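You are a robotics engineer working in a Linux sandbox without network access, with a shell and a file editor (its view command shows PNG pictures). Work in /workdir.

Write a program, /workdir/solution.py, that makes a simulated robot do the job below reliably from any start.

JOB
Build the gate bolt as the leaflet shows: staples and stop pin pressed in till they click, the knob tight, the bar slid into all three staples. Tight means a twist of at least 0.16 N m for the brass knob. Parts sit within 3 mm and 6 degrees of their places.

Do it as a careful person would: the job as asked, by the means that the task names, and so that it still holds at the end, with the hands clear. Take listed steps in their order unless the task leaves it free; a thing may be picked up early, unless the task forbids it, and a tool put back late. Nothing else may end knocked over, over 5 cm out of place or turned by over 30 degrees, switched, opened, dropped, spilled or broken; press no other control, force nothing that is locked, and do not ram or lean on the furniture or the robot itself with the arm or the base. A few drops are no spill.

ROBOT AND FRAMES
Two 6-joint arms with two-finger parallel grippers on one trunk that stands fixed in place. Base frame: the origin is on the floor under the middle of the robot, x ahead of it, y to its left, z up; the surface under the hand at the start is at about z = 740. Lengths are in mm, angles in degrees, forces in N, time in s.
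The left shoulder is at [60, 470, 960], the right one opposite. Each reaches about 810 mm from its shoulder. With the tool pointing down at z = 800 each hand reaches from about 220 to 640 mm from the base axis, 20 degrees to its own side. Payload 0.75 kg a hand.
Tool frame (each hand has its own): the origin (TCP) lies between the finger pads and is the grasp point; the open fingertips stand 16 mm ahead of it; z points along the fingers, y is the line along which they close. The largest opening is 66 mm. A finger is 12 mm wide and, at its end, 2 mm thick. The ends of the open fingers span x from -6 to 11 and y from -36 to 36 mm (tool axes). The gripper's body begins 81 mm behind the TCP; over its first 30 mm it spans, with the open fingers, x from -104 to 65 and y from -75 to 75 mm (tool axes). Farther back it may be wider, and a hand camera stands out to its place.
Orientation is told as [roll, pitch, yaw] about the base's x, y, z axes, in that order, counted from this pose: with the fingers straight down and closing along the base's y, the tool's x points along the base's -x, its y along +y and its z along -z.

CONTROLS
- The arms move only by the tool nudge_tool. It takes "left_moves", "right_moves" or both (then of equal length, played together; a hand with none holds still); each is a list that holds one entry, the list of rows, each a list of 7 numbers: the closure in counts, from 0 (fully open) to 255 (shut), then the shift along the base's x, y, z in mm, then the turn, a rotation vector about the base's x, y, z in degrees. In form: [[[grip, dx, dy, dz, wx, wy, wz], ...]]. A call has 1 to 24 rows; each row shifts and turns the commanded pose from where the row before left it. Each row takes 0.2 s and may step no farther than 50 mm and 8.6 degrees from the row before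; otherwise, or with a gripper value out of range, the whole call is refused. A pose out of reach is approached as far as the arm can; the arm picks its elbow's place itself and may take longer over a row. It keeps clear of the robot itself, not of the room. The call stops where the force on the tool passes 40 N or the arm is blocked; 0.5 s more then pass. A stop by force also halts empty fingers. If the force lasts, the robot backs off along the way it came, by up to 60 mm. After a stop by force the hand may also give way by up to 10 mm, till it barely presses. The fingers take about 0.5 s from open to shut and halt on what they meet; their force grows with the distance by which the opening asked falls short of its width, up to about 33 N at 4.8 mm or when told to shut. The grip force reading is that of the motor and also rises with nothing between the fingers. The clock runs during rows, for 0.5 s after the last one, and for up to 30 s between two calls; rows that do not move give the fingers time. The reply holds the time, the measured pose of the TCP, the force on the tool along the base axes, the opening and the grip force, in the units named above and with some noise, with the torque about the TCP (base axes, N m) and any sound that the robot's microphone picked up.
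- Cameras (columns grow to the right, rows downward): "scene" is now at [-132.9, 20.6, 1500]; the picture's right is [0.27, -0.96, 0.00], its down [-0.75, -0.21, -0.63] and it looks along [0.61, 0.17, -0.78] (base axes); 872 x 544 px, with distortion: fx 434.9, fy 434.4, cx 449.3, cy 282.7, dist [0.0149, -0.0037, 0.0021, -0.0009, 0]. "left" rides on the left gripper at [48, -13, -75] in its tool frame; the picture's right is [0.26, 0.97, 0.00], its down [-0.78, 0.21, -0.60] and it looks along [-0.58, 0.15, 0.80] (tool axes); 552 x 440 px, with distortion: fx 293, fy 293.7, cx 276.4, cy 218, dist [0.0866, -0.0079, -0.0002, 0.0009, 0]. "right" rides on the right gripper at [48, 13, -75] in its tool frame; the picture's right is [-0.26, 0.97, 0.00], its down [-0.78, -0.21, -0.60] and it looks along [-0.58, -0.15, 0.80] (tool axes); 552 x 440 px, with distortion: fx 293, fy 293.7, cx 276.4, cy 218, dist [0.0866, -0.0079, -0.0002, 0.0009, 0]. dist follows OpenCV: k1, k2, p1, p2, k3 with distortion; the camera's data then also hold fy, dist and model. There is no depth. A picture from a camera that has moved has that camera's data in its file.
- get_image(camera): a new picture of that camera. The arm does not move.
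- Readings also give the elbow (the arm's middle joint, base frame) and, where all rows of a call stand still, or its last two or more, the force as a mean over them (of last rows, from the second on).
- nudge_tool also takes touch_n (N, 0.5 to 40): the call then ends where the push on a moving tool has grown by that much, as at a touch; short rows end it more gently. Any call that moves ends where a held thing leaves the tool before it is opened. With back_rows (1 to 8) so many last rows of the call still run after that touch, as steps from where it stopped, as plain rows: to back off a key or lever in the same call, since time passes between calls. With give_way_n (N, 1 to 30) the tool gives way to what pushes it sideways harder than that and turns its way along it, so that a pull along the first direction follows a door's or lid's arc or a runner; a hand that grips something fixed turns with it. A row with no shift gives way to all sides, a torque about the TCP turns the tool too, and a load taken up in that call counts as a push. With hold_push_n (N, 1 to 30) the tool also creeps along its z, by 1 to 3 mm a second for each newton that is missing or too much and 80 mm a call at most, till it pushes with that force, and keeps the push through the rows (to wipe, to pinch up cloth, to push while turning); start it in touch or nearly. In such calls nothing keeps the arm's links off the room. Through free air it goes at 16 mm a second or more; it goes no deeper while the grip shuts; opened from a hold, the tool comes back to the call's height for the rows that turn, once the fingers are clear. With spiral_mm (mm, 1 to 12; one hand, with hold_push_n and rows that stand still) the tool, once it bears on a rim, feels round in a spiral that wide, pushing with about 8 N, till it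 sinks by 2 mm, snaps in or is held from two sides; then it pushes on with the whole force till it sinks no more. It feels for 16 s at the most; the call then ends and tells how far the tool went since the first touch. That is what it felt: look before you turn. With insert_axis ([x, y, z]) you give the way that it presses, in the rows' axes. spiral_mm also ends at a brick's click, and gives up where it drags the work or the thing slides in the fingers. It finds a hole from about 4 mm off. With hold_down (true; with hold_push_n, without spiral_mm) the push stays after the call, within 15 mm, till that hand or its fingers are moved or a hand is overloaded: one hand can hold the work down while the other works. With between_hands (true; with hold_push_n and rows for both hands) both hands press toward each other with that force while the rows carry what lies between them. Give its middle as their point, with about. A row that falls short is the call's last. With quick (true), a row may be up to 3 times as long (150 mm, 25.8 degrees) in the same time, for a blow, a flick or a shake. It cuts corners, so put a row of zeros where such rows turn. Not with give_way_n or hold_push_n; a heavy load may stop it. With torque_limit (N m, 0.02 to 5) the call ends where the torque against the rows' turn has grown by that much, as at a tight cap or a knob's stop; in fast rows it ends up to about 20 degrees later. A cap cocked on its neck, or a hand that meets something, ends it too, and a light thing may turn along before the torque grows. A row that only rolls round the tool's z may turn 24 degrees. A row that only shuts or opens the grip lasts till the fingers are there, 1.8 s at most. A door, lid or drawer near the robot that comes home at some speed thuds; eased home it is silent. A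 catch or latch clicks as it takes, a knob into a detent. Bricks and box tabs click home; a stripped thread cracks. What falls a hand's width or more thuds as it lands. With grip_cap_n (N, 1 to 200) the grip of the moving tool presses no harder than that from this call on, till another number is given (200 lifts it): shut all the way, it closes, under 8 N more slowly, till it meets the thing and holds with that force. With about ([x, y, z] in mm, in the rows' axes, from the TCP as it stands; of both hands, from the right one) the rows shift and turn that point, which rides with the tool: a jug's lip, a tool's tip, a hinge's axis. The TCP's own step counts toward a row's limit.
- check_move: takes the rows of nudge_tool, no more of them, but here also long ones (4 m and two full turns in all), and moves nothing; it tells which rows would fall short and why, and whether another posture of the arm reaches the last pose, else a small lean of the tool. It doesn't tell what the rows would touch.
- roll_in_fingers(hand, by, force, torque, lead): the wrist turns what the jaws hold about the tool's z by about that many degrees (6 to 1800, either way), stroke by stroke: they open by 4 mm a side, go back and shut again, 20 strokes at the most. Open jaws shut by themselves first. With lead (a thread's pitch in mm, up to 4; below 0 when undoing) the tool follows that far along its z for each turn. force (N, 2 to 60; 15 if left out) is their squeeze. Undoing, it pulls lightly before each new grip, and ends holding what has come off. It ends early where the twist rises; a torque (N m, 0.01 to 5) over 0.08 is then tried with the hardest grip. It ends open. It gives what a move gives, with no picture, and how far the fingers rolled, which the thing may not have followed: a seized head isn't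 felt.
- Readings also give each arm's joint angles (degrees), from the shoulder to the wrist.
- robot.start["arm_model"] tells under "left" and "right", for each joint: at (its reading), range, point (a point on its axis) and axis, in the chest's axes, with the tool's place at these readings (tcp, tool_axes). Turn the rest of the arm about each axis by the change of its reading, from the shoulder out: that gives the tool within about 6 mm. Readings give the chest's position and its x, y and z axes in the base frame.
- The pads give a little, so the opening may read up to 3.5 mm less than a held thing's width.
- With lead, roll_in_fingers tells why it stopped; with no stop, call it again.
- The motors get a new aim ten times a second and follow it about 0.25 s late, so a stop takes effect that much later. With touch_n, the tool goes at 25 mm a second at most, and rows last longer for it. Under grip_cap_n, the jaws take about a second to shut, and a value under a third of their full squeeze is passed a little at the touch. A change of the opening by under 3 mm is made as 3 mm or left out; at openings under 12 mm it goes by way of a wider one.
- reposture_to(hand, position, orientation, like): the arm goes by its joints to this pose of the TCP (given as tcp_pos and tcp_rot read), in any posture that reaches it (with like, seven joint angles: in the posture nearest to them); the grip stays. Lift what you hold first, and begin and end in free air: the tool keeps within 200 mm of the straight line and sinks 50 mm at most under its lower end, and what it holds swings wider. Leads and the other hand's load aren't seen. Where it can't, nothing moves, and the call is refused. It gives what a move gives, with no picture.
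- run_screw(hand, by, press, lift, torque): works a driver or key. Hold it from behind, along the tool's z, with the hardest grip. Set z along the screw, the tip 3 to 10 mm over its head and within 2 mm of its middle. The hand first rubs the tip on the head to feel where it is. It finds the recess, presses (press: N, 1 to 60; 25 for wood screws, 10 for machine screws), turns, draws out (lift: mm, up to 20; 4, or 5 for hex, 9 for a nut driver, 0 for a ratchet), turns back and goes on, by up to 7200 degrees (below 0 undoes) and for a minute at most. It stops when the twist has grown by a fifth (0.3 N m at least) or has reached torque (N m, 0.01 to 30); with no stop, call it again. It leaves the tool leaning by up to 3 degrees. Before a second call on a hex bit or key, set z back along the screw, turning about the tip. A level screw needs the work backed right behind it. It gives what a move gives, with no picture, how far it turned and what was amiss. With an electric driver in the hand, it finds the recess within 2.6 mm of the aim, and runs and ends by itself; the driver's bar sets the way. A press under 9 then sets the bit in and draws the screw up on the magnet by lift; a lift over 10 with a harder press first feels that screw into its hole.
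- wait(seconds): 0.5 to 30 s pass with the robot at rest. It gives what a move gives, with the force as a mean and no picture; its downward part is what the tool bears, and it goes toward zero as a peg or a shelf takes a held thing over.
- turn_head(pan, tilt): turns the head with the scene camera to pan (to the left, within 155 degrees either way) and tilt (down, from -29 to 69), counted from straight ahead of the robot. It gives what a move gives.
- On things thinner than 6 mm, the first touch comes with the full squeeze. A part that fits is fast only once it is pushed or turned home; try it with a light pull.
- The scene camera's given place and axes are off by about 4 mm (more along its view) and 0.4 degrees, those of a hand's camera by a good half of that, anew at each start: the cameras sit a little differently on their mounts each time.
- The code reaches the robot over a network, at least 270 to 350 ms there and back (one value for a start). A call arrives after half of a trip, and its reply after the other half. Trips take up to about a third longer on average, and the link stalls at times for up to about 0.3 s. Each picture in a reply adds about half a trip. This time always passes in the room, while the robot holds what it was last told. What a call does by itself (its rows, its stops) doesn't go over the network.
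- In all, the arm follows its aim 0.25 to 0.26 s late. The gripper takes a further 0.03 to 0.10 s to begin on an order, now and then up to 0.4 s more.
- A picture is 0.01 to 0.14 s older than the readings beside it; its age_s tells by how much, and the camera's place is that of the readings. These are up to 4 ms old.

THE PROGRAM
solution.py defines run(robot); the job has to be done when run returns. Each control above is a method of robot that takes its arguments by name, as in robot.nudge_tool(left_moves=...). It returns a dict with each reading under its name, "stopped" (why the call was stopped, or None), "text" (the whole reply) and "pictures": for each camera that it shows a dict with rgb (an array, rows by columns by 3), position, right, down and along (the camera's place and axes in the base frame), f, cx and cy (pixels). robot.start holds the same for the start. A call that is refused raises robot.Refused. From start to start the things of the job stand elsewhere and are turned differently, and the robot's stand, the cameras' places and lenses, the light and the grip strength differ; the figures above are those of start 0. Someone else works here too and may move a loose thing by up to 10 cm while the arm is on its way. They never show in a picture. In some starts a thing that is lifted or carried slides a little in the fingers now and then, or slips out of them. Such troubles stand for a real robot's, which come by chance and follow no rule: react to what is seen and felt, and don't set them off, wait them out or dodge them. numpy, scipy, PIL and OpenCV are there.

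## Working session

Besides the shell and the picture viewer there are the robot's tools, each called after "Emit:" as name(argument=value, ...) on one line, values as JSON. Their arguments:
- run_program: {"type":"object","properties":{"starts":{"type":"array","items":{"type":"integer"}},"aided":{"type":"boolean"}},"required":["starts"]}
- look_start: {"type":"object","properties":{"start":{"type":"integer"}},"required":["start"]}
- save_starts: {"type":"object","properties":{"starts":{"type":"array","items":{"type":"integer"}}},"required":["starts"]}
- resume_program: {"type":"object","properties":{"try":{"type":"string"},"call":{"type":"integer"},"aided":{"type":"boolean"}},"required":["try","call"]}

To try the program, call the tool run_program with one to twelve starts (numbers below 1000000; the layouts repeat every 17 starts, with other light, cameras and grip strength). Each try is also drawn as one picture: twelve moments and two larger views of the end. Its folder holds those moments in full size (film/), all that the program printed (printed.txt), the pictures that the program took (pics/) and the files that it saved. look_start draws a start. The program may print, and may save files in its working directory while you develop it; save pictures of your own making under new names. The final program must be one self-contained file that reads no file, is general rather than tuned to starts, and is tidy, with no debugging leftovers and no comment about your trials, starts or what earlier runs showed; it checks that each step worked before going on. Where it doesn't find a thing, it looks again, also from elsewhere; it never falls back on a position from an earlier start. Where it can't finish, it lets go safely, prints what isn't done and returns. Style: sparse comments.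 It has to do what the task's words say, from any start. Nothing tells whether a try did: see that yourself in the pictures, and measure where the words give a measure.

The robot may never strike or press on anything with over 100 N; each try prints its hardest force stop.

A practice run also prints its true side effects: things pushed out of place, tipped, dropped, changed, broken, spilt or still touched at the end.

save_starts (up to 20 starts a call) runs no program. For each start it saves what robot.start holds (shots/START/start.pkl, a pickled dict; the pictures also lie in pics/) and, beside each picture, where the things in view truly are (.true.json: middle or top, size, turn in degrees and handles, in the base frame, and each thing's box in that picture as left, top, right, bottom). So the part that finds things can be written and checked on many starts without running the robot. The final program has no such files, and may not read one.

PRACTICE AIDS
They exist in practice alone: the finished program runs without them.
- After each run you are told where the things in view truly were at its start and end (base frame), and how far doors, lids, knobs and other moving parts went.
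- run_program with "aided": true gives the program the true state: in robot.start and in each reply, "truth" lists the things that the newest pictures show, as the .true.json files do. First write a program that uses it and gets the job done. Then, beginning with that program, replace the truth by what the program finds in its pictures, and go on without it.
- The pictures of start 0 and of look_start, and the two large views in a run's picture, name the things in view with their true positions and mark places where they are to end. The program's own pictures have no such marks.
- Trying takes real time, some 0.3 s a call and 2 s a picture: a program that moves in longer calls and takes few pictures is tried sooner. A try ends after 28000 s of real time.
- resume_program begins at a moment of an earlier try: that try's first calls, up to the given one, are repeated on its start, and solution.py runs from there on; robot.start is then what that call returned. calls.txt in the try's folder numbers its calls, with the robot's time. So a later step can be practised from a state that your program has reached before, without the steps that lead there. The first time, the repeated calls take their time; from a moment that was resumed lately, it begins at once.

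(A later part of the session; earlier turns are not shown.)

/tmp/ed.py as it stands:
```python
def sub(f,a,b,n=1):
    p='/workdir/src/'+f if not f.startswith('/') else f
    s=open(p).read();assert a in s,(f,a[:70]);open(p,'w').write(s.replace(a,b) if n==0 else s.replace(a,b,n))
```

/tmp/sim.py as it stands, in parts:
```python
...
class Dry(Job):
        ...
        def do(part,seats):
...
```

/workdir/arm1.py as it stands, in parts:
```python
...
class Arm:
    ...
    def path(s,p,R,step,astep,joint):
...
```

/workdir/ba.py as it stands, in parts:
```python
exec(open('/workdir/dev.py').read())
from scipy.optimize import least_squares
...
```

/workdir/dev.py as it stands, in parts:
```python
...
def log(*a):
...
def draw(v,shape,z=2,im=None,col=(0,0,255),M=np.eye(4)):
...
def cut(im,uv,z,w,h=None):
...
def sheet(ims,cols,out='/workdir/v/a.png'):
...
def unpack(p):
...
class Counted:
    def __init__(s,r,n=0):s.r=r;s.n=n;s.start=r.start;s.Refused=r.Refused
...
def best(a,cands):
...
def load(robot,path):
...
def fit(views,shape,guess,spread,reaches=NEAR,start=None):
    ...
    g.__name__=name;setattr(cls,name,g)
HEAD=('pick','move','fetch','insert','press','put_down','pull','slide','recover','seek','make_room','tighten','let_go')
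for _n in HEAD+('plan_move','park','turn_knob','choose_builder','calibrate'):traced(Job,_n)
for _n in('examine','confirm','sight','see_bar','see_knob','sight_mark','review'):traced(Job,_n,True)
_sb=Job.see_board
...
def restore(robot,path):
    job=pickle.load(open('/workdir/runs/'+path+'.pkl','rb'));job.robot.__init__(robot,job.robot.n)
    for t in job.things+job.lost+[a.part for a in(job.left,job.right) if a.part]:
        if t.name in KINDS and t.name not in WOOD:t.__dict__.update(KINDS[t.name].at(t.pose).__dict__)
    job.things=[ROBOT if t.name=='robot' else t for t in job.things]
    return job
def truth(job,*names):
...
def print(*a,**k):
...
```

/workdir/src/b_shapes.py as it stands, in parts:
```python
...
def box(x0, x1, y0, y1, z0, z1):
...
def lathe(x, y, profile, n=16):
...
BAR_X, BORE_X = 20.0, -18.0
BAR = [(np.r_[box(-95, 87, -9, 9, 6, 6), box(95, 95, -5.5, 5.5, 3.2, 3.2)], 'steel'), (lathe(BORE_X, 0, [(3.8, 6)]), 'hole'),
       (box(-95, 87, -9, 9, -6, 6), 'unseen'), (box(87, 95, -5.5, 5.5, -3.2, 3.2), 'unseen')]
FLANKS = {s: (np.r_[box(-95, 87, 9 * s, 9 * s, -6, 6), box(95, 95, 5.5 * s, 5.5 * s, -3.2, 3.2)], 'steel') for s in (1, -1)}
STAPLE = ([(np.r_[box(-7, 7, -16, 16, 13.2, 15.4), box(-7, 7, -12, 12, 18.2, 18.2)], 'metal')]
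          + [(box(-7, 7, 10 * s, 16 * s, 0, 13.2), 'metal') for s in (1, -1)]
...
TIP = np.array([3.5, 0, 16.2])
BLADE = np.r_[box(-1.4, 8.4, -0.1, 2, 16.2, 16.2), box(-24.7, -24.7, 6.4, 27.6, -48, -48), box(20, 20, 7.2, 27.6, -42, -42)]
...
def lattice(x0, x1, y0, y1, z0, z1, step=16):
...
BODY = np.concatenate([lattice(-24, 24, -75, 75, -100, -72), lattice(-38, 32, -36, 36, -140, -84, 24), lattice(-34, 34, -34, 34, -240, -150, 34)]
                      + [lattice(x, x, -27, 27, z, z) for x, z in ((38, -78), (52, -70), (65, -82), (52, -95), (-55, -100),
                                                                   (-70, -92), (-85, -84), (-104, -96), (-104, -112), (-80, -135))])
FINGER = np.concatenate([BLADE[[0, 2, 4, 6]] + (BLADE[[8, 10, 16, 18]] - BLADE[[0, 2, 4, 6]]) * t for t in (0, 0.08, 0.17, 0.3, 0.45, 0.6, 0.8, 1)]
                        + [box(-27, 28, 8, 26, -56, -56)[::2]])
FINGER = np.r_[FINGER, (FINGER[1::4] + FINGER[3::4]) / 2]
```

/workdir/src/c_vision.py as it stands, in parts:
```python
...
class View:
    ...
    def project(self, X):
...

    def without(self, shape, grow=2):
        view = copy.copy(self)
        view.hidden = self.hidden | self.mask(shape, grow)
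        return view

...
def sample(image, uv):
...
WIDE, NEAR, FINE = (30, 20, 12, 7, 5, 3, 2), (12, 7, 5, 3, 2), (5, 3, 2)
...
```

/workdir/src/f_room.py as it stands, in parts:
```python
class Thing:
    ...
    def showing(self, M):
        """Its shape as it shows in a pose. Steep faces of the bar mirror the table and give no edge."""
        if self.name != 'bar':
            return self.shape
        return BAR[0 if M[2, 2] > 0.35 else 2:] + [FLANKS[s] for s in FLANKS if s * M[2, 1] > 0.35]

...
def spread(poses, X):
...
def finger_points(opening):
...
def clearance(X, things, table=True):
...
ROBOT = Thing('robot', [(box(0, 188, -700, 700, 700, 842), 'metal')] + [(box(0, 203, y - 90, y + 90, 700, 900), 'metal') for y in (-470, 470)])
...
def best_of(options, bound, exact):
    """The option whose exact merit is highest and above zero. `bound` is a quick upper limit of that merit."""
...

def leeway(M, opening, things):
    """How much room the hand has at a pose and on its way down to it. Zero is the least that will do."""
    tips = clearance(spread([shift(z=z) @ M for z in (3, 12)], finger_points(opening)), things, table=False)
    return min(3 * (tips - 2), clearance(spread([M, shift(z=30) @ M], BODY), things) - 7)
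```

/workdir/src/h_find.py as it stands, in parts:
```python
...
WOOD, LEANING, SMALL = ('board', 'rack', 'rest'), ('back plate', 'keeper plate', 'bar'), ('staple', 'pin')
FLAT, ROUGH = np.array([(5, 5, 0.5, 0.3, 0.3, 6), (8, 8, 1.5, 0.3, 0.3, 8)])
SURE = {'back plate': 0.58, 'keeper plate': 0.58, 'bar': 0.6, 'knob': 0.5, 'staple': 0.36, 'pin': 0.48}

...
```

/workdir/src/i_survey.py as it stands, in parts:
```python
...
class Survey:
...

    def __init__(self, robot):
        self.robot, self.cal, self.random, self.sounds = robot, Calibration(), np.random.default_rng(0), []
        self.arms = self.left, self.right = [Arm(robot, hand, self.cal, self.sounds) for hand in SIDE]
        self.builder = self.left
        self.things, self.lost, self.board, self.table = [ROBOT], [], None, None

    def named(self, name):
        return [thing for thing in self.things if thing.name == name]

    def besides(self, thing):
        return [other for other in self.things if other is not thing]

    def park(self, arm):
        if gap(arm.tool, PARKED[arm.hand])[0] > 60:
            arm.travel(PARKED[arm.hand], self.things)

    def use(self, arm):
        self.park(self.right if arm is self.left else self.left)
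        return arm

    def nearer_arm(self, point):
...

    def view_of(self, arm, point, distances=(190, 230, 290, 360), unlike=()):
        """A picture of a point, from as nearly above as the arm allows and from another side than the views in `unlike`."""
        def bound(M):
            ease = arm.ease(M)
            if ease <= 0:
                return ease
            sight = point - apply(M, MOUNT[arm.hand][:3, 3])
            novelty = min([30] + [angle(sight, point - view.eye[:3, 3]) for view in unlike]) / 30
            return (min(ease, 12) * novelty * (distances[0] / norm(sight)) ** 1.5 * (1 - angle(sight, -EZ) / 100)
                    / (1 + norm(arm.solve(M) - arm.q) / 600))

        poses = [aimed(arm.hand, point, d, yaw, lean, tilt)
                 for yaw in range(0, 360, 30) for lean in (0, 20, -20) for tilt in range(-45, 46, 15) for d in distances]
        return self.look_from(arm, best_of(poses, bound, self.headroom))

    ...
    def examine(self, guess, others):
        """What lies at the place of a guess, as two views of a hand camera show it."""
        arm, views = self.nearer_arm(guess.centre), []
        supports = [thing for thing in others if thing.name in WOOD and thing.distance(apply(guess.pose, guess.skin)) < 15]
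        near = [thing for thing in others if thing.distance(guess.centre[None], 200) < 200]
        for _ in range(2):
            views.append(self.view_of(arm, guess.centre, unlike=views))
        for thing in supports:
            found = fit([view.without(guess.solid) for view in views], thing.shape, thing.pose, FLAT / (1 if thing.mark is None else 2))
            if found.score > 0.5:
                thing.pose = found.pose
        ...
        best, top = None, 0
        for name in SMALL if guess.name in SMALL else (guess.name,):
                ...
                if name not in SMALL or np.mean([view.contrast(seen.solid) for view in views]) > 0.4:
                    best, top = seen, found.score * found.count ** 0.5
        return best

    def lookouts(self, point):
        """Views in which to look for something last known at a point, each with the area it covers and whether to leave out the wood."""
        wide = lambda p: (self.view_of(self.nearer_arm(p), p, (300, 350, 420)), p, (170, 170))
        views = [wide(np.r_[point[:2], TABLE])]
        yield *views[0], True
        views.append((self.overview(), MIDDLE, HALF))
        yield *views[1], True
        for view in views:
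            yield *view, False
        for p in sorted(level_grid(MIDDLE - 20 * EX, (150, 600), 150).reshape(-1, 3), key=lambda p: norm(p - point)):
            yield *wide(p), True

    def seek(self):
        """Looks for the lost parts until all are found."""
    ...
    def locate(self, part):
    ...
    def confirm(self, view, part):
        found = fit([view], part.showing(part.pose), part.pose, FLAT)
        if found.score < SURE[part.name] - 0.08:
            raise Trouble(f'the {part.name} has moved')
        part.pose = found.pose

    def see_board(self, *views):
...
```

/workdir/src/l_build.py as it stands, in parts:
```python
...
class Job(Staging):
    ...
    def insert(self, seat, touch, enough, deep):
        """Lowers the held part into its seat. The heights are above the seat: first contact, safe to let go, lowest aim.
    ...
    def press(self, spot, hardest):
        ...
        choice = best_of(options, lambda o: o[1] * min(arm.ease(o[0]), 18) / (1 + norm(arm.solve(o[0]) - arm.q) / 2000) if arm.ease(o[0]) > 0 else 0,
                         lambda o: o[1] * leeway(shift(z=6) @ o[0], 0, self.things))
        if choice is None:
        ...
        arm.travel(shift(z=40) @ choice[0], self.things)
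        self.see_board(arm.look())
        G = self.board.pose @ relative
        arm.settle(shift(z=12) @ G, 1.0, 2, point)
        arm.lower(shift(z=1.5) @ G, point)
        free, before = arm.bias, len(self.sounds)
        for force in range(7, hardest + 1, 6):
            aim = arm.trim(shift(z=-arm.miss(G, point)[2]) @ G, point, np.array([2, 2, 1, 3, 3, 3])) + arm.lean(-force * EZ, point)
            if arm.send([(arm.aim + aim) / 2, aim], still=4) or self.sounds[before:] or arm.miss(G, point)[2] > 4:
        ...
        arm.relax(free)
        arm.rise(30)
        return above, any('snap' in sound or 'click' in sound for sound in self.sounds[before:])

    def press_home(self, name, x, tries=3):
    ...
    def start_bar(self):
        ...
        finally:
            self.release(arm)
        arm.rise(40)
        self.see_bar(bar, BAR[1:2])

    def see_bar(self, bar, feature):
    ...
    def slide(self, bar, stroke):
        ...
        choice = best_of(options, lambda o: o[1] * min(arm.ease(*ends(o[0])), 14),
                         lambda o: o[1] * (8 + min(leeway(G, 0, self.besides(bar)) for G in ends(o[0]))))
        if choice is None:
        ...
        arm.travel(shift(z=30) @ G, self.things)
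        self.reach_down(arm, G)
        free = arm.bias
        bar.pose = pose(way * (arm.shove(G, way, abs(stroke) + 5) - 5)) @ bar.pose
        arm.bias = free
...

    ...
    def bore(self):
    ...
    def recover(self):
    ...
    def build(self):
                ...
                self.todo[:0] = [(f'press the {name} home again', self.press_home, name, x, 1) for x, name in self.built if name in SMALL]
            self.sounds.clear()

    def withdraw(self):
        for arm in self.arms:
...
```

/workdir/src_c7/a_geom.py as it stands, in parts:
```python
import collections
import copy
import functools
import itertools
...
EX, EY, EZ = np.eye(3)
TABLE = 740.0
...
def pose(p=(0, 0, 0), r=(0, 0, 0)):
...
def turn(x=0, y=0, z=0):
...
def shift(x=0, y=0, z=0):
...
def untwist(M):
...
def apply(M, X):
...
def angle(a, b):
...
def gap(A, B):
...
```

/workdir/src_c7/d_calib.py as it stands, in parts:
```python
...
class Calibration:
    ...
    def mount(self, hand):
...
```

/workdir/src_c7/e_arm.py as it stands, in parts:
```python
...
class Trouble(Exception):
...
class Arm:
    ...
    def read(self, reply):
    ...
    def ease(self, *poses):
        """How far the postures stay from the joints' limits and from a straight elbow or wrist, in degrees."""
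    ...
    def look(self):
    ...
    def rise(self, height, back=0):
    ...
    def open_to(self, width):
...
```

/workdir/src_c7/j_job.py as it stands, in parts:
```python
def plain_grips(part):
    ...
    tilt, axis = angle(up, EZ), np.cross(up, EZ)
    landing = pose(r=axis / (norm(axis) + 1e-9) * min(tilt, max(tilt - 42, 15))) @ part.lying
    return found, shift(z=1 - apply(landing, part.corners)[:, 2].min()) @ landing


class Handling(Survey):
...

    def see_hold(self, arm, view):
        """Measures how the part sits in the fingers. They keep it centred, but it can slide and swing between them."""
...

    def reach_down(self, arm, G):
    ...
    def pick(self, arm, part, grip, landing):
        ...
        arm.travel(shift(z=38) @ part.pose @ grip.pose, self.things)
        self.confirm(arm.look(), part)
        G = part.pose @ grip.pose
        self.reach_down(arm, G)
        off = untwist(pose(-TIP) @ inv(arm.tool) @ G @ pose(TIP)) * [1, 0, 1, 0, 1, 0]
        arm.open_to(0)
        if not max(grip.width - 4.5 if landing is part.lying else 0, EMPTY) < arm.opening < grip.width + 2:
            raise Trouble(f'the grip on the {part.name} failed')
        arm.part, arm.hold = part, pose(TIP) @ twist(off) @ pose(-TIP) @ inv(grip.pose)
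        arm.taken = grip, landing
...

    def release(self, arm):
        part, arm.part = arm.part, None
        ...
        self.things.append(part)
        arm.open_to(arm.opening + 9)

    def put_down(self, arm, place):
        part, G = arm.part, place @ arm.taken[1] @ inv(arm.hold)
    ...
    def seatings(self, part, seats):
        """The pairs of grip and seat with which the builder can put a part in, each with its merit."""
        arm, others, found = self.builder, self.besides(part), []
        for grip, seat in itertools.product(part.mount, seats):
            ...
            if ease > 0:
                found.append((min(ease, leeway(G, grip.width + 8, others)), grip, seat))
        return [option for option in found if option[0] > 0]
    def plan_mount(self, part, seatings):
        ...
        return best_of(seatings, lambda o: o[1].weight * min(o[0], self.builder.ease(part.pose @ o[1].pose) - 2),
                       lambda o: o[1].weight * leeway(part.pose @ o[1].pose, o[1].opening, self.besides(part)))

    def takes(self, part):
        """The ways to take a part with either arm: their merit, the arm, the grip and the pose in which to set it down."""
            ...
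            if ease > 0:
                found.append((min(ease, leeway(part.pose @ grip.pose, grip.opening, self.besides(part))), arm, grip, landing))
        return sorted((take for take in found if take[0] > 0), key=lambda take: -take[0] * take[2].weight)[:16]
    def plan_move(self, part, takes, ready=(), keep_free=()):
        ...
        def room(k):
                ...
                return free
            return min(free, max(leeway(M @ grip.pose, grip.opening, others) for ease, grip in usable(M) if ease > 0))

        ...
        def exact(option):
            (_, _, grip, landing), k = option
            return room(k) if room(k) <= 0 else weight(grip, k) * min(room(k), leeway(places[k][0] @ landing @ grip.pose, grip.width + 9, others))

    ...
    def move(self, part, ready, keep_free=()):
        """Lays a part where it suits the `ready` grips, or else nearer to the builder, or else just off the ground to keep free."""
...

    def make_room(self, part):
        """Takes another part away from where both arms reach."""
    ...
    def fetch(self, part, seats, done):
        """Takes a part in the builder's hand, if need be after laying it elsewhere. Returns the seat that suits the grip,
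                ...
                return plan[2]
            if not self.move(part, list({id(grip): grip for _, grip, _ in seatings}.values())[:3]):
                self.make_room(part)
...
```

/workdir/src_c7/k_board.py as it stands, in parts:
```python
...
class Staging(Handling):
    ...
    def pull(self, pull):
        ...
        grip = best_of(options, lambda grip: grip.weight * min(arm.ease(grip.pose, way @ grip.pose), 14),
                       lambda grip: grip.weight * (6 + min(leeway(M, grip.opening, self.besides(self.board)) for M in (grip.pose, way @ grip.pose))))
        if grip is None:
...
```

```bash
cd /workdir && cat > /tmp/e1.py <<'E'
from ed import sub
sub('a_geom.py','import collections\n','import collections\nimport contextlib\n')
sub('b_shapes.py',"""BAR = [(np.r_[box(-95, 87, -9, 9, 6, 6), box(95, 95, -5.5, 5.5, 3.2, 3.2)], 'steel'), (lathe(BORE_X, 0, [(3.8, 6)]), 'hole'),
       (box(-95, 87, -9, 9, -6, 6), 'unseen'), (box(87, 95, -5.5, 5.5, -3.2, 3.2), 'unseen')]
FLANKS = {s: (np.r_[box(-95, 87, 9 * s, 9 * s, -6, 6), box(95, 95, 5.5 * s, 5.5 * s, -3.2, 3.2)], 'steel') for s in (1, -1)}
""","""BORE = [(lathe(BORE_X, 0, [(3.8, 6)]), 'hole')]
BAR_BODY = [(box(-95, 87, -9, 9, -6, 6), 'unseen'), (box(87, 95, -5.5, 5.5, -3.2, 3.2), 'unseen')]
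BAR_CORNERS = np.r_[BAR_BODY[0][0], BAR_BODY[1][0][4:]]
BAR_FACES = [(normal, [(BAR_CORNERS[BAR_CORNERS @ normal > 0], 'steel')] + BORE * (normal is EZ)) for normal in (EZ, -EZ, EY, -EY)]
BAR = BAR_BODY + BAR_FACES[0][1]
""")
sub('b_shapes.py',"""FINGER = np.concatenate([BLADE[[0, 2, 4, 6]] + (BLADE[[8, 10, 16, 18]] - BLADE[[0, 2, 4, 6]]) * t for t in (0, 0.08, 0.17, 0.3, 0.45, 0.6, 0.8, 1)]
                        + [box(-27, 28, 8, 26, -56, -56)[::2]])
FINGER = np.r_[FINGER, (FINGER[1::4] + FINGER[3::4]) / 2]""",
"""FINGER = np.unique(np.concatenate([lattice(-1.4 - 25 * t, 8.4 + 14 * t, 6 * t, 2 + 29 * t, *[16.2 - 62 * t] * 2, 14)
                                   for t in np.r_[0, 0.06, 0.13, 0.2:1.2:0.12]]), axis=0)""")
sub('f_room.py',"""        return BAR[0 if M[2, 2] > 0.35 else 2:] + [FLANKS[s] for s in FLANKS if s * M[2, 1] > 0.35]""",
"""        return BAR_BODY + [piece for normal, pieces in BAR_FACES if M[2, :3] @ normal > 0.35 for piece in pieces]""")
sub('f_room.py',"""

def leeway(M, opening, things):
    \"\"\"How much room the hand has at a pose and on its way down to it. Zero is the least that will do.\"\"\"
    tips = clearance(spread([shift(z=z) @ M for z in (3, 12)], finger_points(opening)), things, table=False)
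    return min(3 * (tips - 2), clearance(spread([M, shift(z=30) @ M], BODY), things) - 7)
""","")
sub('l_build.py','BAR[1:2]','BORE',0)
sub('c_vision.py',"""    def without(self""","""    def gloom(self, point):
        \"\"\"How much darker it is around a point than in the lit part of the picture.\"\"\"
        around = sample(self.maps['light'], self.project(lathe(*point[:2], [(14, point[2]), (22, point[2])]))[None])
        return np.percentile(self.maps['light'][::4, ::4], 85) - np.median(around)

    def without(self""")
sub('h_find.py',"'staple': 0.36","'staple': 0.45")
sub('i_survey.py',"""    def view_of(self, arm, point, distances=(190, 230, 290, 360), unlike=()):
        \"\"\"A picture of a point, from as nearly above as the arm allows and from another side than the views in `unlike`.\"\"\"""",
"""    def view_of(self, arm, point, distances=(190, 230, 290, 360), unlike=(), along=-EZ):
        \"\"\"A picture of a point, as nearly along a direction as the arm allows and from another side than the views in `unlike`.\"\"\"""")
sub('i_survey.py',"(1 - angle(sight, -EZ) / 100)","(1 - angle(sight, along) / 100)")
sub('i_survey.py',"""as two views of a hand camera show it.\"\"\"""","""as the two best lit of a few views show it.\"\"\"""")
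sub('i_survey.py',"""        for _ in range(2):
            views.append(self.view_of(arm, guess.centre, unlike=views))
        for thing in supports:""","""        gloom = lambda view: view.gloom(guess.centre)
        while len(views) < 2 or (len(views) < 4 and guess.name in SMALL and sorted(map(gloom, views))[1] > 0.6):
            views.append(self.view_of(arm, guess.centre, unlike=views))
        views = sorted(views, key=gloom)[:2]
        for thing in supports:""")
sub('i_survey.py',"""                    best, top = seen, found.score * found.count ** 0.5
        return best
""","""                    best, top = seen, found.score * found.count ** 0.5
        if best and best.name == 'bar':
            best.pose = self.find_bore(arm, best, views)
        return best

    def find_bore(self, arm, bar, views):
        \"\"\"The bar's pose, told from those that look alike by its bore. A bore that is not seen is underneath.\"\"\"
        turns = sorted((bar.pose @ turn(x=roll) @ turn(z=yaw) for roll in (0, 180) for yaw in (0, 180)), key=lambda M: -round(M[2, 2], 3))
        for M in [M for M in turns if M[2, 2] > -0.4]:
            slant = lambda view: angle(view.eye[:3, 3] - bar.centre, M[:3, 2])
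            if min(map(slant, views)) > 62:
                views.append(self.view_of(arm, bar.centre, along=-M[:3, 2] - 0.6 * EZ))
            if fit([min(views, key=slant)], BORE, M, [2, 2, 1, 0.5, 0.5, 0.5], FINE).score > 0.5:
                return M
        return turns[2]
""")
sub('i_survey.py',"""        if found.score < SURE[part.name] - 0.08:
            raise Trouble(f'the {part.name} has moved')
        part.pose = found.pose
""","""        if found.score < 0.6 * SURE[part.name]:
            raise Trouble(f'the {part.name} has moved')
        if found.score > SURE[part.name] - 0.08:
            part.pose = found.pose
""")
sub('j_job.py',"""    landing = pose(r=axis / (norm(axis) + 1e-9) * min(tilt, max(tilt - 42, 15))) @ part.lying""",
"""    landing = pose(r=axis / (norm(axis) + 1e-9) * min(tilt, max(tilt - 42, 15))) @ part.lying if tilt < 120 else turn(x=180)""")
sub('j_job.py',"""    def see_hold(self""","""    def __init__(self, robot):
        super().__init__(robot)
        self.shunned = collections.deque(maxlen=4)

    @contextlib.contextmanager
    def trying(self, M):
        \"\"\"A pose at which something goes wrong is shunned for a while.\"\"\"
        self.shunned.append(M)
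        yield
        self.shunned.pop()

    def leeway(self, M, opening, part=None):
        \"\"\"How much room the hand has at a pose and on its way down to it. Zero is the least that will do.\"\"\"
        if any(max(gap(M, other)) < 6 for other in self.shunned):
            return -10
        things = self.besides(part)
        tips = clearance(spread([shift(z=z) @ M for z in (2, 12)], finger_points(opening)), things, table=False)
        return min(3 * (tips - 1.5), clearance(spread([M, shift(z=30) @ M], BODY), things) - 7)

    def see_hold(self""")
sub('j_job.py',"""        self.confirm(arm.look(), part)
        G = part.pose @ grip.pose
        self.reach_down(arm, G)
        off = untwist(pose(-TIP) @ inv(arm.tool) @ G @ pose(TIP)) * [1, 0, 1, 0, 1, 0]
        arm.open_to(0)
        if not max(grip.width - 4.5 if landing is part.lying else 0, EMPTY) < arm.opening < grip.width + 2:
            raise Trouble(f'the grip on the {part.name} failed')
""","""        with self.trying(part.pose @ grip.pose):
            self.confirm(arm.look(), part)
            G = part.pose @ grip.pose
            self.reach_down(arm, G)
            off = untwist(pose(-TIP) @ inv(arm.tool) @ G @ pose(TIP)) * [1, 0, 1, 0, 1, 0]
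            arm.open_to(0)
            if not max(grip.width - 4.5 if landing is part.lying else 0, EMPTY) < arm.opening < grip.width + 2:
                raise Trouble(f'the grip on the {part.name} failed')
""")
sub('j_job.py',"""    def release(self, arm):""","""    def release(self, arm, by=9):""")
sub('j_job.py',"arm.open_to(arm.opening + 9)\n\n    def put_down(self, arm, place):","arm.open_to(arm.opening + by)\n\n    def put_down(self, arm, place, by=9):")
sub('j_job.py',"""        self.release(arm)
        part.pose = place @ part.lying
        arm.rise(35)
""","""        self.release(arm, by)
        part.pose = place @ part.lying
        if arm.taken[1] is not part.lying:
            arm.rise(0, 22)
        arm.rise(35)
""")
sub('j_job.py',"arm, others, found = self.builder, self.besides(part), []","arm, found = self.builder, []")
sub('j_job.py',"leeway(G, grip.width + 8, others)","self.leeway(G, grip.width + 8, part)")
sub('j_job.py',"leeway(part.pose @ o[1].pose, o[1].opening, self.besides(part))","self.leeway(part.pose @ o[1].pose, o[1].opening, part)")
sub('j_job.py',"leeway(part.pose @ grip.pose, grip.opening, self.besides(part))","self.leeway(part.pose @ grip.pose, grip.opening, part)")
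sub('j_job.py',"leeway(M @ grip.pose, grip.opening, others)","self.leeway(M @ grip.pose, grip.opening, part)")
sub('j_job.py',"leeway(places[k][0] @ landing @ grip.pose, grip.width + 9, others)","self.leeway(places[k][0] @ landing @ grip.pose, grip.width + 9, part)")
sub('j_job.py',"""    def make_room(self, part):""","""    def turn_over(self, bar):
        \"\"\"No grip can turn a bar that lies on its bore far enough, so it is tipped off the side of the board or the rack.\"\"\"
        def bound(option):
            (merit, arm, grip, landing), place, _ = option
            return grip.weight * min(merit, arm.ease(place @ landing @ grip.pose))

        def exact(option):
            (_, _, grip, landing), place, below = option
            room = min(clearance(below, self.besides(bar), table=False), below[:, 0].min() - 260)
            return grip.weight * min(room, self.leeway(place @ landing @ grip.pose, 50, bar))

        edges = [support.pose @ turn(z=side) @ shift(x, *support.hi[0, 1:]) for support in self.named('board') + self.named('rack')
                 for side in (0, 180) for x in (0, 25, -25)]
        choice = best_of([(take, edge @ shift(y=4) @ turn(z=yaw), apply(edge, lattice(-100, 100, 15, 55, -15, -14)))
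                          for take in self.takes(bar) for edge in edges for yaw in (0, 180)], bound, exact)
        if choice:
            (_, arm, grip, landing), place, below = choice
            self.pick(arm, bar, grip, landing)
            self.put_down(arm, place, 32)
            bar.pose = pose(((below.mean(0) + place[:3, 3]) / 2 * [1, 1, 0] + TABLE * EZ), place[:3, :3]) @ bar.lying
        return bool(choice)

    def make_room(self, part):""")
sub('j_job.py',"""            if not self.move(part, list(""","""            if part.name == 'bar' and part.pose[2, 2] < -0.9 and self.turn_over(part):
                continue
            if not self.move(part, list(""")
sub('k_board.py',"min(leeway(M, grip.opening, self.besides(self.board)) for M","min(self.leeway(M, grip.opening, self.board) for M")
sub('k_board.py',"""        self.see_board(arm.look())
        G = self.board.pose @ G
        self.reach_down(arm, G)
        arm.open_to(0)
        if not EMPTY < arm.opening < 8:
            raise Trouble('the grip on the peg failed')
""","""        with self.trying(grip.pose):
            self.see_board(arm.look())
            G = self.board.pose @ G
            self.reach_down(arm, G)
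            arm.open_to(0)
            if not EMPTY < arm.opening < 8:
                raise Trouble('the grip on the peg failed')
""")
sub('l_build.py',"leeway(shift(z=6) @ o[0], 0, self.things)","self.leeway(shift(z=5) @ o[0], 0)")
sub('l_build.py',"min(leeway(G, 0, self.besides(bar)) for G","min(self.leeway(G, 0, bar) for G")
sub('l_build.py',"""        self.reach_down(arm, G)
        free = arm.bias
        bar.pose""","""        with self.trying(G):
            self.reach_down(arm, G)
        free = arm.bias
        bar.pose""")
sub('l_build.py',"""        arm.rise(30)
        return above, any('snap' in sound or 'click' in sound for sound in self.sounds[before:])""","""        arm.rise(30)
        self.shunned.append(G)
        return above, any('snap' in sound or 'click' in sound for sound in self.sounds[before:])""")
sub('l_build.py',"            self.sounds.clear()\n","            self.sounds.clear()\n            self.shunned.clear()\n")
sub('/workdir/dev.py',"'make_room','tighten'","'make_room','turn_over','tighten'")
sub('/workdir/dev.py',"'sight_mark','review')","'sight_mark','review','find_bore')")
sub('/workdir/dev.py',"job.things=[ROBOT if","job.__dict__.setdefault('shunned',collections.deque(maxlen=4))\n    job.things=[ROBOT if")
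sub('/tmp/sim.py',"s.lost=[];","s.lost=[];s.shunned=[];")
sub('/tmp/sim.py',"s.fetch(part,seats)","s.fetch(part,seats,[])")
sub('/tmp/sim.py',"def put_down(s,arm,place):","def put_down(s,arm,place,by=9):")
E
cd /tmp && python3 e1.py && cd /workdir && ./build.sh dev && python3 -c "
from dev import *
print(len(FINGER),len(BODY));print(BAR)" | head -30; time python3 /tmp/sim.py | cut -c1-260
```

```text
smoke ok 7
118 254
[(array([[-95.,  -9.,  -6.],
       [-95.,  -9.,   6.],
       [-95.,   9.,  -6.],
       [-95.,   9.,   6.],
       [ 87.,  -9.,  -6.],
       [ 87.,  -9.,   6.],
       [ 87.,   9.,  -6.],
       [ 87.,   9.,   6.]]), 'unseen'), (array([[87. , -5.5, -3.2],
       [87. , -5.5,  3.2],
       [87. ,  5.5, -3.2],
       [87. ,  5.5,  3.2],
       [95. , -5.5, -3.2],
       [95. , -5.5,  3.2],
       [95. ,  5.5, -3.2],
       [95. ,  5.5,  3.2]]), 'unseen'), (array([[-95. ,  -9. ,   6. ],
       [-95. ,   9. ,   6. ],
       [ 87. ,  -9. ,   6. ],
       [ 87. ,   9. ,   6. ],
       [ 95. ,  -5.5,   3.2],
       [ 95. ,   5.5,   3.2]]), 'steel'), (array([[-14.2 ,   0.  ,   6.  ],
       [-14.49,   1.45,   6.  ],
       [-15.31,   2.69,   6.  ],
       [-16.55,   3.51,   6.  ],
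       [-18.  ,   3.8 ,   6.  ],
       [-19.45,   3.51,   6.  ],
       [-20.69,   2.69,   6.  ],
       [-21.51,   1.45,   6.  ],
       [-21.8 ,   0.  ,   6.  ],
       [-21.51,  -1.45,   6.  ],
0 10s LEFT PULLr60 PULLl84 B[510. 193.]-112 l:bac1.0(16) l:kee0.9(16) l:sta1.0> l:sta1.0(18) l:sta1.0> l:sta1.0(6) r:sta1.0> l:sta1.0(18) l:bar1.0(18) r:kno1.0> l:kno1.0(18) r:pin1.0> l:pin0.8(18)
1 10s LEFT l:bar1.0> PULLl144 PULLl120 B[525. 265.]66 l:bac1.0(16) l:kee0.8(16) l:sta1.0(18) r:sta1.0> l:sta1.0(18) r:sta1.0> l:sta1.0(18) l:bar1.0(18) l:kno1.0> l:kno1.0(18) r:pin0.3> l:pin1.0(18)
2 15s LEFT l:bac0.8> l:kee0.8> PULLl216 PULLl84 B[531. 251.]-98 l:bac1.0(16) l:kee1.0(16) r:sta1.0> l:sta1.0(18) r:sta1.0> l:sta1.0(6) r:sta0.8> l:sta1.0(18) l:bar1.0(18) l:kno1.0(18) r:pin1.0> l:pin1.0(18)
3 13s LEFT l:kee0.8> PULLl144 B[535. 258.]-85 l:bac1.0(16) l:kee0.9(16) l:sta1.0(18) l:sta1.0> l:sta1.0(6) r:sta0.7> l:sta1.0(18) l:bar1.0(18) l:kno1.0> l:kno1.0(18) r:pin0.8> l:pin1.0(18)
4 15s LEFT l:bar1.0> PULLl96 B[483. 152.]-91 l:bac0.5(16) l:kee0.8(16) l:sta1.0> l:sta1.0(18) r:sta1.0> l:sta1.0(6) r:sta1.0> l:sta1.0(18) l:bar1.0(18) r:kno0.3> l:kno1.0(18) l:pin1.0> l:pin1.0(18)
5 15s LEFT l:sta1.0> PULLr156 PULLl36 B[516. 184.]-121 l:bac0.8(16) l:kee1.0(16) l:sta1.0(16) l:sta1.0(6) r:sta1.0> l:sta1.0(18) l:bar0.3> l:bar1.0(18) r:kno0.8> l:kno1.0(18) r:pin1.0> l:pin0.8(18)
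6 14s RIGHT PULLr216 B[ 531. -237.]94 l:bac0.4> r:bac0.4(16) r:kee0.7(16) r:sta1.0(18) r:sta0.8> r:sta1.0(6) l:sta1.0> r:sta1.0(18) l:bar1.0> r:bar0.9(18) l:kno1.0> r:kno1.0(18) r:pin0.5> r:pin1.0(18)
7 9s LEFT PULLr204 PULLl24 B[511. 179.]-113 l:bac0.8(16) l:kee1.0(16) r:sta0.8> l:sta1.0(18) r:sta1.0> l:sta1.0(6) r:sta0.8> l:sta1.0(18) l:bar1.0(18) r:kno1.0> l:kno1.0(18) r:pin0.5> l:pin0.8(18)
8 13s LEFT l:sta1.0> PULLl156 PULLl144 B[444. 185.]-145 l:bac1.0(16) l:kee0.9(16) l:sta1.0(18) r:sta1.0> l:sta1.0(18) r:sta1.0> l:sta1.0(18) l:bar0.9(18) r:kno1.0> l:kno1.0(18) r:pin0.7> l:pin1.0(18)
9 17s LEFT l:bar0.3> l:sta1.0> PULLl84 B[506. 205.]-120 l:bac0.8(16) l:kee1.0(16) l:sta0.8(18) l:sta1.0> l:sta1.0(12) r:sta1.0> l:sta0.8(18) l:bar1.0(18) r:kno1.0> l:kno1.0(18) r:pin0.8> l:pin1.0(18)
10 8s LEFT PULLl48 B[497. 196.]-85 l:bac1.0(16) l:kee0.9(16) l:sta0.5> l:sta0.8(18) l:sta0.2> l:sta1.0(6) r:sta1.0> l:sta0.8(18) l:bar1.0(18) r:kno0.7> l:kno1.0(18) r:pin0.8> l:pin1.0(18)
11 21s LEFT l:sta1.0> PULLl72 PULLl72 B[421. 167.]-147 l:bac1.0(16) l:kee1.0(16) l:sta1.0> l:sta1.0(18) l:sta0.3> l:sta1.0(18) r:sta1.0> l:sta0.8(18) l:bar0.9(18) r:kno0.4> l:kno1.0(18) r:pin1.0> l:pin0.8(18)
12 14s LEFT l:bar1.0> PULLl144 B[519. 265.]68 l:bac0.4(16) l:kee1.0(16) l:sta1.0> l:sta1.0(18) l:sta0.3> l:sta1.0(18) r:sta0.7> l:sta1.0(18) l:bar1.0(18) l:kno0.8> l:kno1.0(18) r:pin0.8> l:pin1.0(18)
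13 16s LEFT l:bar1.0> PULLl132 B[517. 263.]-71 l:bac0.9(16) l:kee0.9(16) l:sta1.0> l:sta1.0(18) l:sta1.0> l:sta1.0(6) r:sta1.0> l:sta0.8(18) l:bar1.0(18) r:kno0.3> l:kno1.0(18) r:pin0.1> l:pin1.0(18)
14 11s LEFT l:kee0.8> PULLl216 PULLl60 B[506. 227.]-86 l:bac1.0(16) l:kee1.0(16) r:sta1.0> l:sta1.0(18) r:sta1.0> l:sta1.0(6) r:sta1.0> l:sta1.0(18) l:bar0.6(18) r:kno1.0> l:kno1.0(18) r:pin1.0> l:pin1.0(18)
15 13s LEFT l:bar0.9> PULLl144 PULLl204 B[540. 305.]-94 l:bac1.0(16) l:kee0.9(16) l:sta1.0> l:sta1.0(18) l:sta0.8> l:sta1.0(6) r:sta1.0> l:sta1.0(18) l:bar1.0(18) l:kno1.0(18) r:pin1.0> l:pin1.0(18)
16 20s RIGHT r:sta1.0> PULLr216 B[ 541. -283.]80 l:bac1.0> r:bac0.9(16) l:kee1.0> r:kee0.8(16) r:sta1.0(18) r:sta1.0> r:sta1.0(6) r:sta1.0> r:sta1.0(18) r:bar0.7(18) r:kno0.8> r:kno1.0(18) r:pin1.0> r:pin1.0(18)
real	2m0.586s
user	3m51.545s
sys	0m0.594s
```

```bash
cd /workdir && cat > /tmp/e1.py <<'E'
from ed import sub
sub('l_build.py',"self.shunned.append(G)","self.shunned.append(shift(z=5) @ choice[0])")
E
(cd /tmp && python3 e1.py); cat > solution.py <<'E'
import sys;sys.path.insert(0,'/workdir')
from dev import *
def run(robot):
    job=restore(robot,'040_start9/ck_start_the_bar');bar=job.named('bar')[0]
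    for k in range(9):
        try:
            job.locate(bar);log('POSTURE',bar.pose[:3,2],bar.centre);truth(job,'bar')
            if abs(bar.pose[2,2])>.9:
                if bar.pose[2,2]>0:bar.pose=bar.pose@turn(x=180)
                log('TURN',job.turn_over(bar))
            else:job.move(bar,bar.mount[:3])
        except Trouble as e:
            log('TROUBLE',e);job.recover()
E
python3 -c "import ast;ast.parse(open('solution.py').read())"
```

```text
(no output)
```

Emit:
resume_program(try="040_start9", call=438, aided=true)

```text
start 9: the program crashed; ended at 954 s after 0 calls; force stops 0; side effects: none; picture: runs/041_start9/film.png
truly, at the start (base frame, mm): oak show board middle [546.0, 180.0, 758.0], turned -101.0 degrees; back plate middle [515.0, 557.0, 756.0], turned 31.0 degrees; keeper plate middle [403.0, 259.0, 742.0], turned 103.0 degrees; slide bar middle [467.0, 371.0, 749.0], turned -4.0 degrees; guide staple middle [317.0, -200.0, 747.0], turned 2.0 degrees; guide staple middle [315.0, 146.0, 747.0], turned 152.0 degrees; guide staple middle [410.0, 146.0, 747.0], turned -149.0 degrees; brass knob middle [384.0, -266.0, 753.0], turned 119.0 degrees; stop pin middle [462.0, -213.0, 748.0], turned -77.0 degrees; staple rack middle [370.0, -80.0, 752.0], turned -90.0 degrees; plate rest middle [460.0, 500.0, 747.0], turned -93.0 degrees
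truly, at the end (base frame, mm): oak show board middle [520.0, 214.0, 758.0], turned -95.0 degrees; back plate middle [521.0, 224.0, 770.0], turned -95.0 degrees; keeper plate middle [511.0, 112.0, 770.0], turned -95.0 degrees; slide bar middle [306.0, 352.0, 749.0], turned -90.0 degrees; guide staple middle [511.0, 112.0, 774.0], turned 84.0 degrees; guide staple middle [525.0, 268.0, 774.0], turned 85.0 degrees; guide staple middle [517.0, 179.0, 774.0], turned 85.0 degrees; brass knob middle [384.0, -266.0, 753.0], turned 119.0 degrees; stop pin middle [462.0, -213.0, 748.0], turned -77.0 degrees; staple rack middle [370.0, -80.0, 752.0], turned -90.0 degrees; leaflet middle [829.0, 244.0, 873.0], turned -91.0 degrees; plate rest middle [460.0, 500.0, 747.0], turned -93.0 degrees
Traceback (most recent call last):
  File "solution.py", line 4, in run
    job=restore(robot,'040_start9/ck_start_the_bar');bar=job.named('bar')[0]
  File "/workdir/dev.py", line 138, in restore
    job=pickle.load(open('/workdir/runs/'+path+'.pkl','rb'));job.robot.__init__(robot,job.robot.n)
AttributeError: 'Job' object has no attribute 'g'
```

```bash
cd /workdir && echo "Job.g=lambda s:None" >> dev.py && python3 -c "
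from dev import *
class R:
    start=None;Refused=None
j=restore(R,'040_start9/ck_start_the_bar');print(j.todo[0][0],j.shunned)"
```

```text
start the bar deque([], maxlen=4)
```

Emit:
resume_program(try="040_start9", call=438, aided=true)

```text
start 9: the program ran to its end; ended at 1324 s after 173 calls; force stops 0; side effects: none; picture: runs/042_start9/film.png
truly, at the start (base frame, mm): oak show board middle [546.0, 180.0, 758.0], turned -101.0 degrees; back plate middle [515.0, 557.0, 756.0], turned 31.0 degrees; keeper plate middle [403.0, 259.0, 742.0], turned 103.0 degrees; slide bar middle [467.0, 371.0, 749.0], turned -4.0 degrees; guide staple middle [317.0, -200.0, 747.0], turned 2.0 degrees; guide staple middle [315.0, 146.0, 747.0], turned 152.0 degrees; guide staple middle [410.0, 146.0, 747.0], turned -149.0 degrees; brass knob middle [384.0, -266.0, 753.0], turned 119.0 degrees; stop pin middle [462.0, -213.0, 748.0], turned -77.0 degrees; staple rack middle [370.0, -80.0, 752.0], turned -90.0 degrees; plate rest middle [460.0, 500.0, 747.0], turned -93.0 degrees
truly, at the end (base frame, mm): oak show board middle [520.0, 214.0, 758.0], turned -95.0 degrees; back plate middle [521.0, 224.0, 770.0], turned -95.0 degrees; keeper plate middle [511.0, 112.0, 770.0], turned -95.0 degrees; slide bar middle [448.0, 220.0, 749.0], turned 85.0 degrees; guide staple middle [511.0, 112.0, 774.0], turned 84.0 degrees; guide staple middle [525.0, 268.0, 774.0], turned 85.0 degrees; guide staple middle [517.0, 179.0, 774.0], turned 85.0 degrees; brass knob middle [384.0, -266.0, 753.0], turned 119.0 degrees; stop pin middle [462.0, -213.0, 748.0], turned -77.0 degrees; plate rest middle [460.0, 500.0, 747.0], turned -93.0 degrees
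```

```bash
cd /workdir && W=170 ./L 042_start9 'open_to|travel|send|settle|plan_move|lower|> pick|confirm|fit\[[3-9]|fit\[[0-9][0-9]' | head -90
```

```text
  443-451 find_bore left bar[305 352 748] => @[304.9 352.3 747.6] 
      fit[1]x4 s=0.00 n=12 d= [ 0. 0. 0. -0. 0. -0.]
      fit[1]x4 s=0.50 n=10 d= [ 0.5 0.2 0. 0. 0. -0. ]
      fit[1]x4 s=0.48 n=10 d= [-1.7 -0.2 -0.1 0. 0. -0. ]
438-451 examine bar[317 352 746] => bar[305 352 748] cpu2.0
    fit[1]x4 s=0.00 n=12 d= [ 0. 0. 0. -0. 0. -0.]
    fit[1]x4 s=0.50 n=10 d= [ 0.5 0.2 0. 0. 0. -0. ]
    fit[1]x4 s=0.48 n=10 d= [-1.7 -0.2 -0.1 0. 0. -0. ]
POSTURE [-1. 0. -0.03] [304.89 352.28 747.57]
TRUTH [('slide bar', [306.0, 352.0, 749.0], -90.0, 90, [740.0, 758.0])]
452 > move bar[305 352 748] (grip(z[ 0. 0. -1.],o32,w1.00),grip(z[ 0. 0. -1.],o27,w0.80),grip(z[ 0. 0. -1.],o32,w1.00))
  452-463 pick 
  463 > put_down left @[317. 308. 740.]
  463-471 put_down 
452-471 move => True cpu2.7
  476-476 find_bore left bar[320 309 746] (View,View) => @[320.3 309.5 745.9] 
      fit[1]x1 s=0.86 n=14 d= [-0. -0.1 0. 0. 0. 0. ]
471-476 examine bar[317 308 746] => bar[320 309 746] 
    fit[1]x1 s=0.86 n=14 d= [-0. -0.1 0. 0. 0. 0. ]
POSTURE [ 0. -0. 1.] [320.34 309.49 745.94]
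TRUTH [('slide bar', [322.0, 308.0, 746.0], -89.0, 0, [740.0, 752.0])]
477 > turn_over bar[320 309 746]
  477-489 pick 
  489 > put_down left @[456.8 220.3 767.9] 32
  489-498 put_down 
477-498 turn_over => True 
TURN True
  503-508 find_bore left bar[447 222 749] (View,View,View,View) => @[447.4 222. 749.2] 
      fit[1]x3 s=0.00 n=10 d= [ 0. 0. 0. 0. -0. -0.]
      fit[1]x3 s=1.00 n=10 d= [-0.2 -0.8 0. -0. -0. 0. ]
498-508 examine bar[441 222 746] => bar[447 222 749] cpu2.0
    fit[1]x3 s=0.00 n=10 d= [ 0. 0. 0. 0. -0. -0.]
    fit[1]x3 s=1.00 n=10 d= [-0.2 -0.8 0. -0. -0. 0. ]
POSTURE [-0.99 0.09 -0.07] [447.38 221.97 749.17]
TRUTH [('slide bar', [448.0, 220.0, 749.0], 85.0, 90, [740.0, 758.0])]
509 > move bar[447 222 749] (grip(z[ 0. 0. -1.],o32,w1.00),grip(z[ 0. 0. -1.],o27,w0.80),grip(z[ 0. 0. -1.],o32,w1.00))
509-509 move => !! the fingers find no hold on the bar 
TROUBLE the fingers find no hold on the bar
509 > recover
  509 > let_go left
  509-512 let_go 
  512 > let_go right
  512-513 let_go 
  513-515 review 
  515 > seek
  515-515 seek 
509-515 recover 
  519-524 find_bore left bar[447 222 749] (View,View,View,View) => @[447.3 221.8 748.6] 
      fit[1]x3 s=0.00 n=11 d= [0. 0. 0. 0. 0. 0.]
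      fit[1]x3 s=1.00 n=10 d= [ 0.4 -0.7 0.2 -0. 0. 0. ]
515-524 examine bar[447 222 749] => bar[447 222 749] cpu1.9
    fit[1]x3 s=0.00 n=11 d= [0. 0. 0. 0. 0. 0.]
    fit[1]x3 s=1.00 n=10 d= [ 0.4 -0.7 0.2 -0. 0. 0. ]
POSTURE [-0.99 0.09 -0.1 ] [447.25 221.78 748.56]
TRUTH [('slide bar', [448.0, 220.0, 749.0], 85.0, 90, [740.0, 758.0])]
525 > move bar[447 222 749] (grip(z[ 0. 0. -1.],o32,w1.00),grip(z[ 0. 0. -1.],o27,w0.80),grip(z[ 0. 0. -1.],o32,w1.00))
525-525 move => !! the fingers find no hold on the bar 
TROUBLE the fingers find no hold on the bar
525 > recover
  525 > let_go left
  525-528 let_go 
  528 > let_go right
  528-529 let_go 
  529-531 review 
  531 > seek
  531-531 seek 
525-531 recover 
  535-540 find_bore left bar[447 221 750] (View,View,View,View) => @[447.5 221.2 749.7] 
      fit[1]x3 s=0.00 n=11 d= [ 0. 0. 0. -0. 0. -0.]
      fit[1]x3 s=1.00 n=10 d= [-0.1 -0.2 0. -0. -0. -0. ]
531-540 examine bar[447 222 749] => bar[447 221 750] cpu2.2
    fit[1]x3 s=0.00 n=11 d= [ 0. 0. 0. -0. 0. -0.]
    fit[1]x3 s=1.00 n=10 d= [-0.1 -0.2 0. -0. -0. -0. ]
POSTURE [-0.99 0.09 -0.13] [447.46 221.2 749.69]
TRUTH [('slide bar', [448.0, 220.0, 749.0], 85.0, 90, [740.0, 758.0])]
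541 > move bar[447 221 750] (grip(z[ 0. 0. -1.],o32,w1.00),grip(z[ 0. 0. -1.],o27,w0.80),grip(z[ 0. 0. -1.],o32,w1.00))
541-541 move => !! the fingers find no hold on the bar 
TROUBLE the fingers find no hold on the bar
541 > recover
  541 > let_go left
  541-544 let_go 
  544 > let_go right
  544-545 let_go 
  545-547 review 
  547 > seek
  547-547 seek 
541-547 recover 
  551-556 find_bore left bar[447 222 749] (View,View,View,View) => @[447.4 221.8 749. ] 
      fit[1]x3 s=0.00 n=11 d= [ 0. 0. 0. -0. -0. -0.]
      fit[1]x3 s=1.00 n=10 d= [ 0. -0.6 0.1 -0. -0. 0. ]
```

```bash
cd /workdir && cat > /tmp/a.py <<'E'
import sys;sys.path.insert(0,'/workdir')
from dev import *
ims=[]
for f in ['runs/042_start9/v0451_find_bore.pkl','runs/042_start9/v0508_find_bore.pkl']:
    for vs,sh,gs,P in pickle.load(open(f,'rb')):
        v=unpack(vs[0]);uv=v.project(apply(P,[(-18,0,6)]))[0];im=cut(draw(v,sh,4,M=P),uv,4,380,380)
        cv2.putText(im,f'{angle(v.eye[:3,3]-P[:3,3],P[:3,2]):.0f} d{norm(v.eye[:3,3]-P[:3,3]):.0f}',(3,14),0,.5,(0,0,255));ims.append(im)
sheet(ims,3)
E
python3 /tmp/a.py
```

```text
(no output)
```

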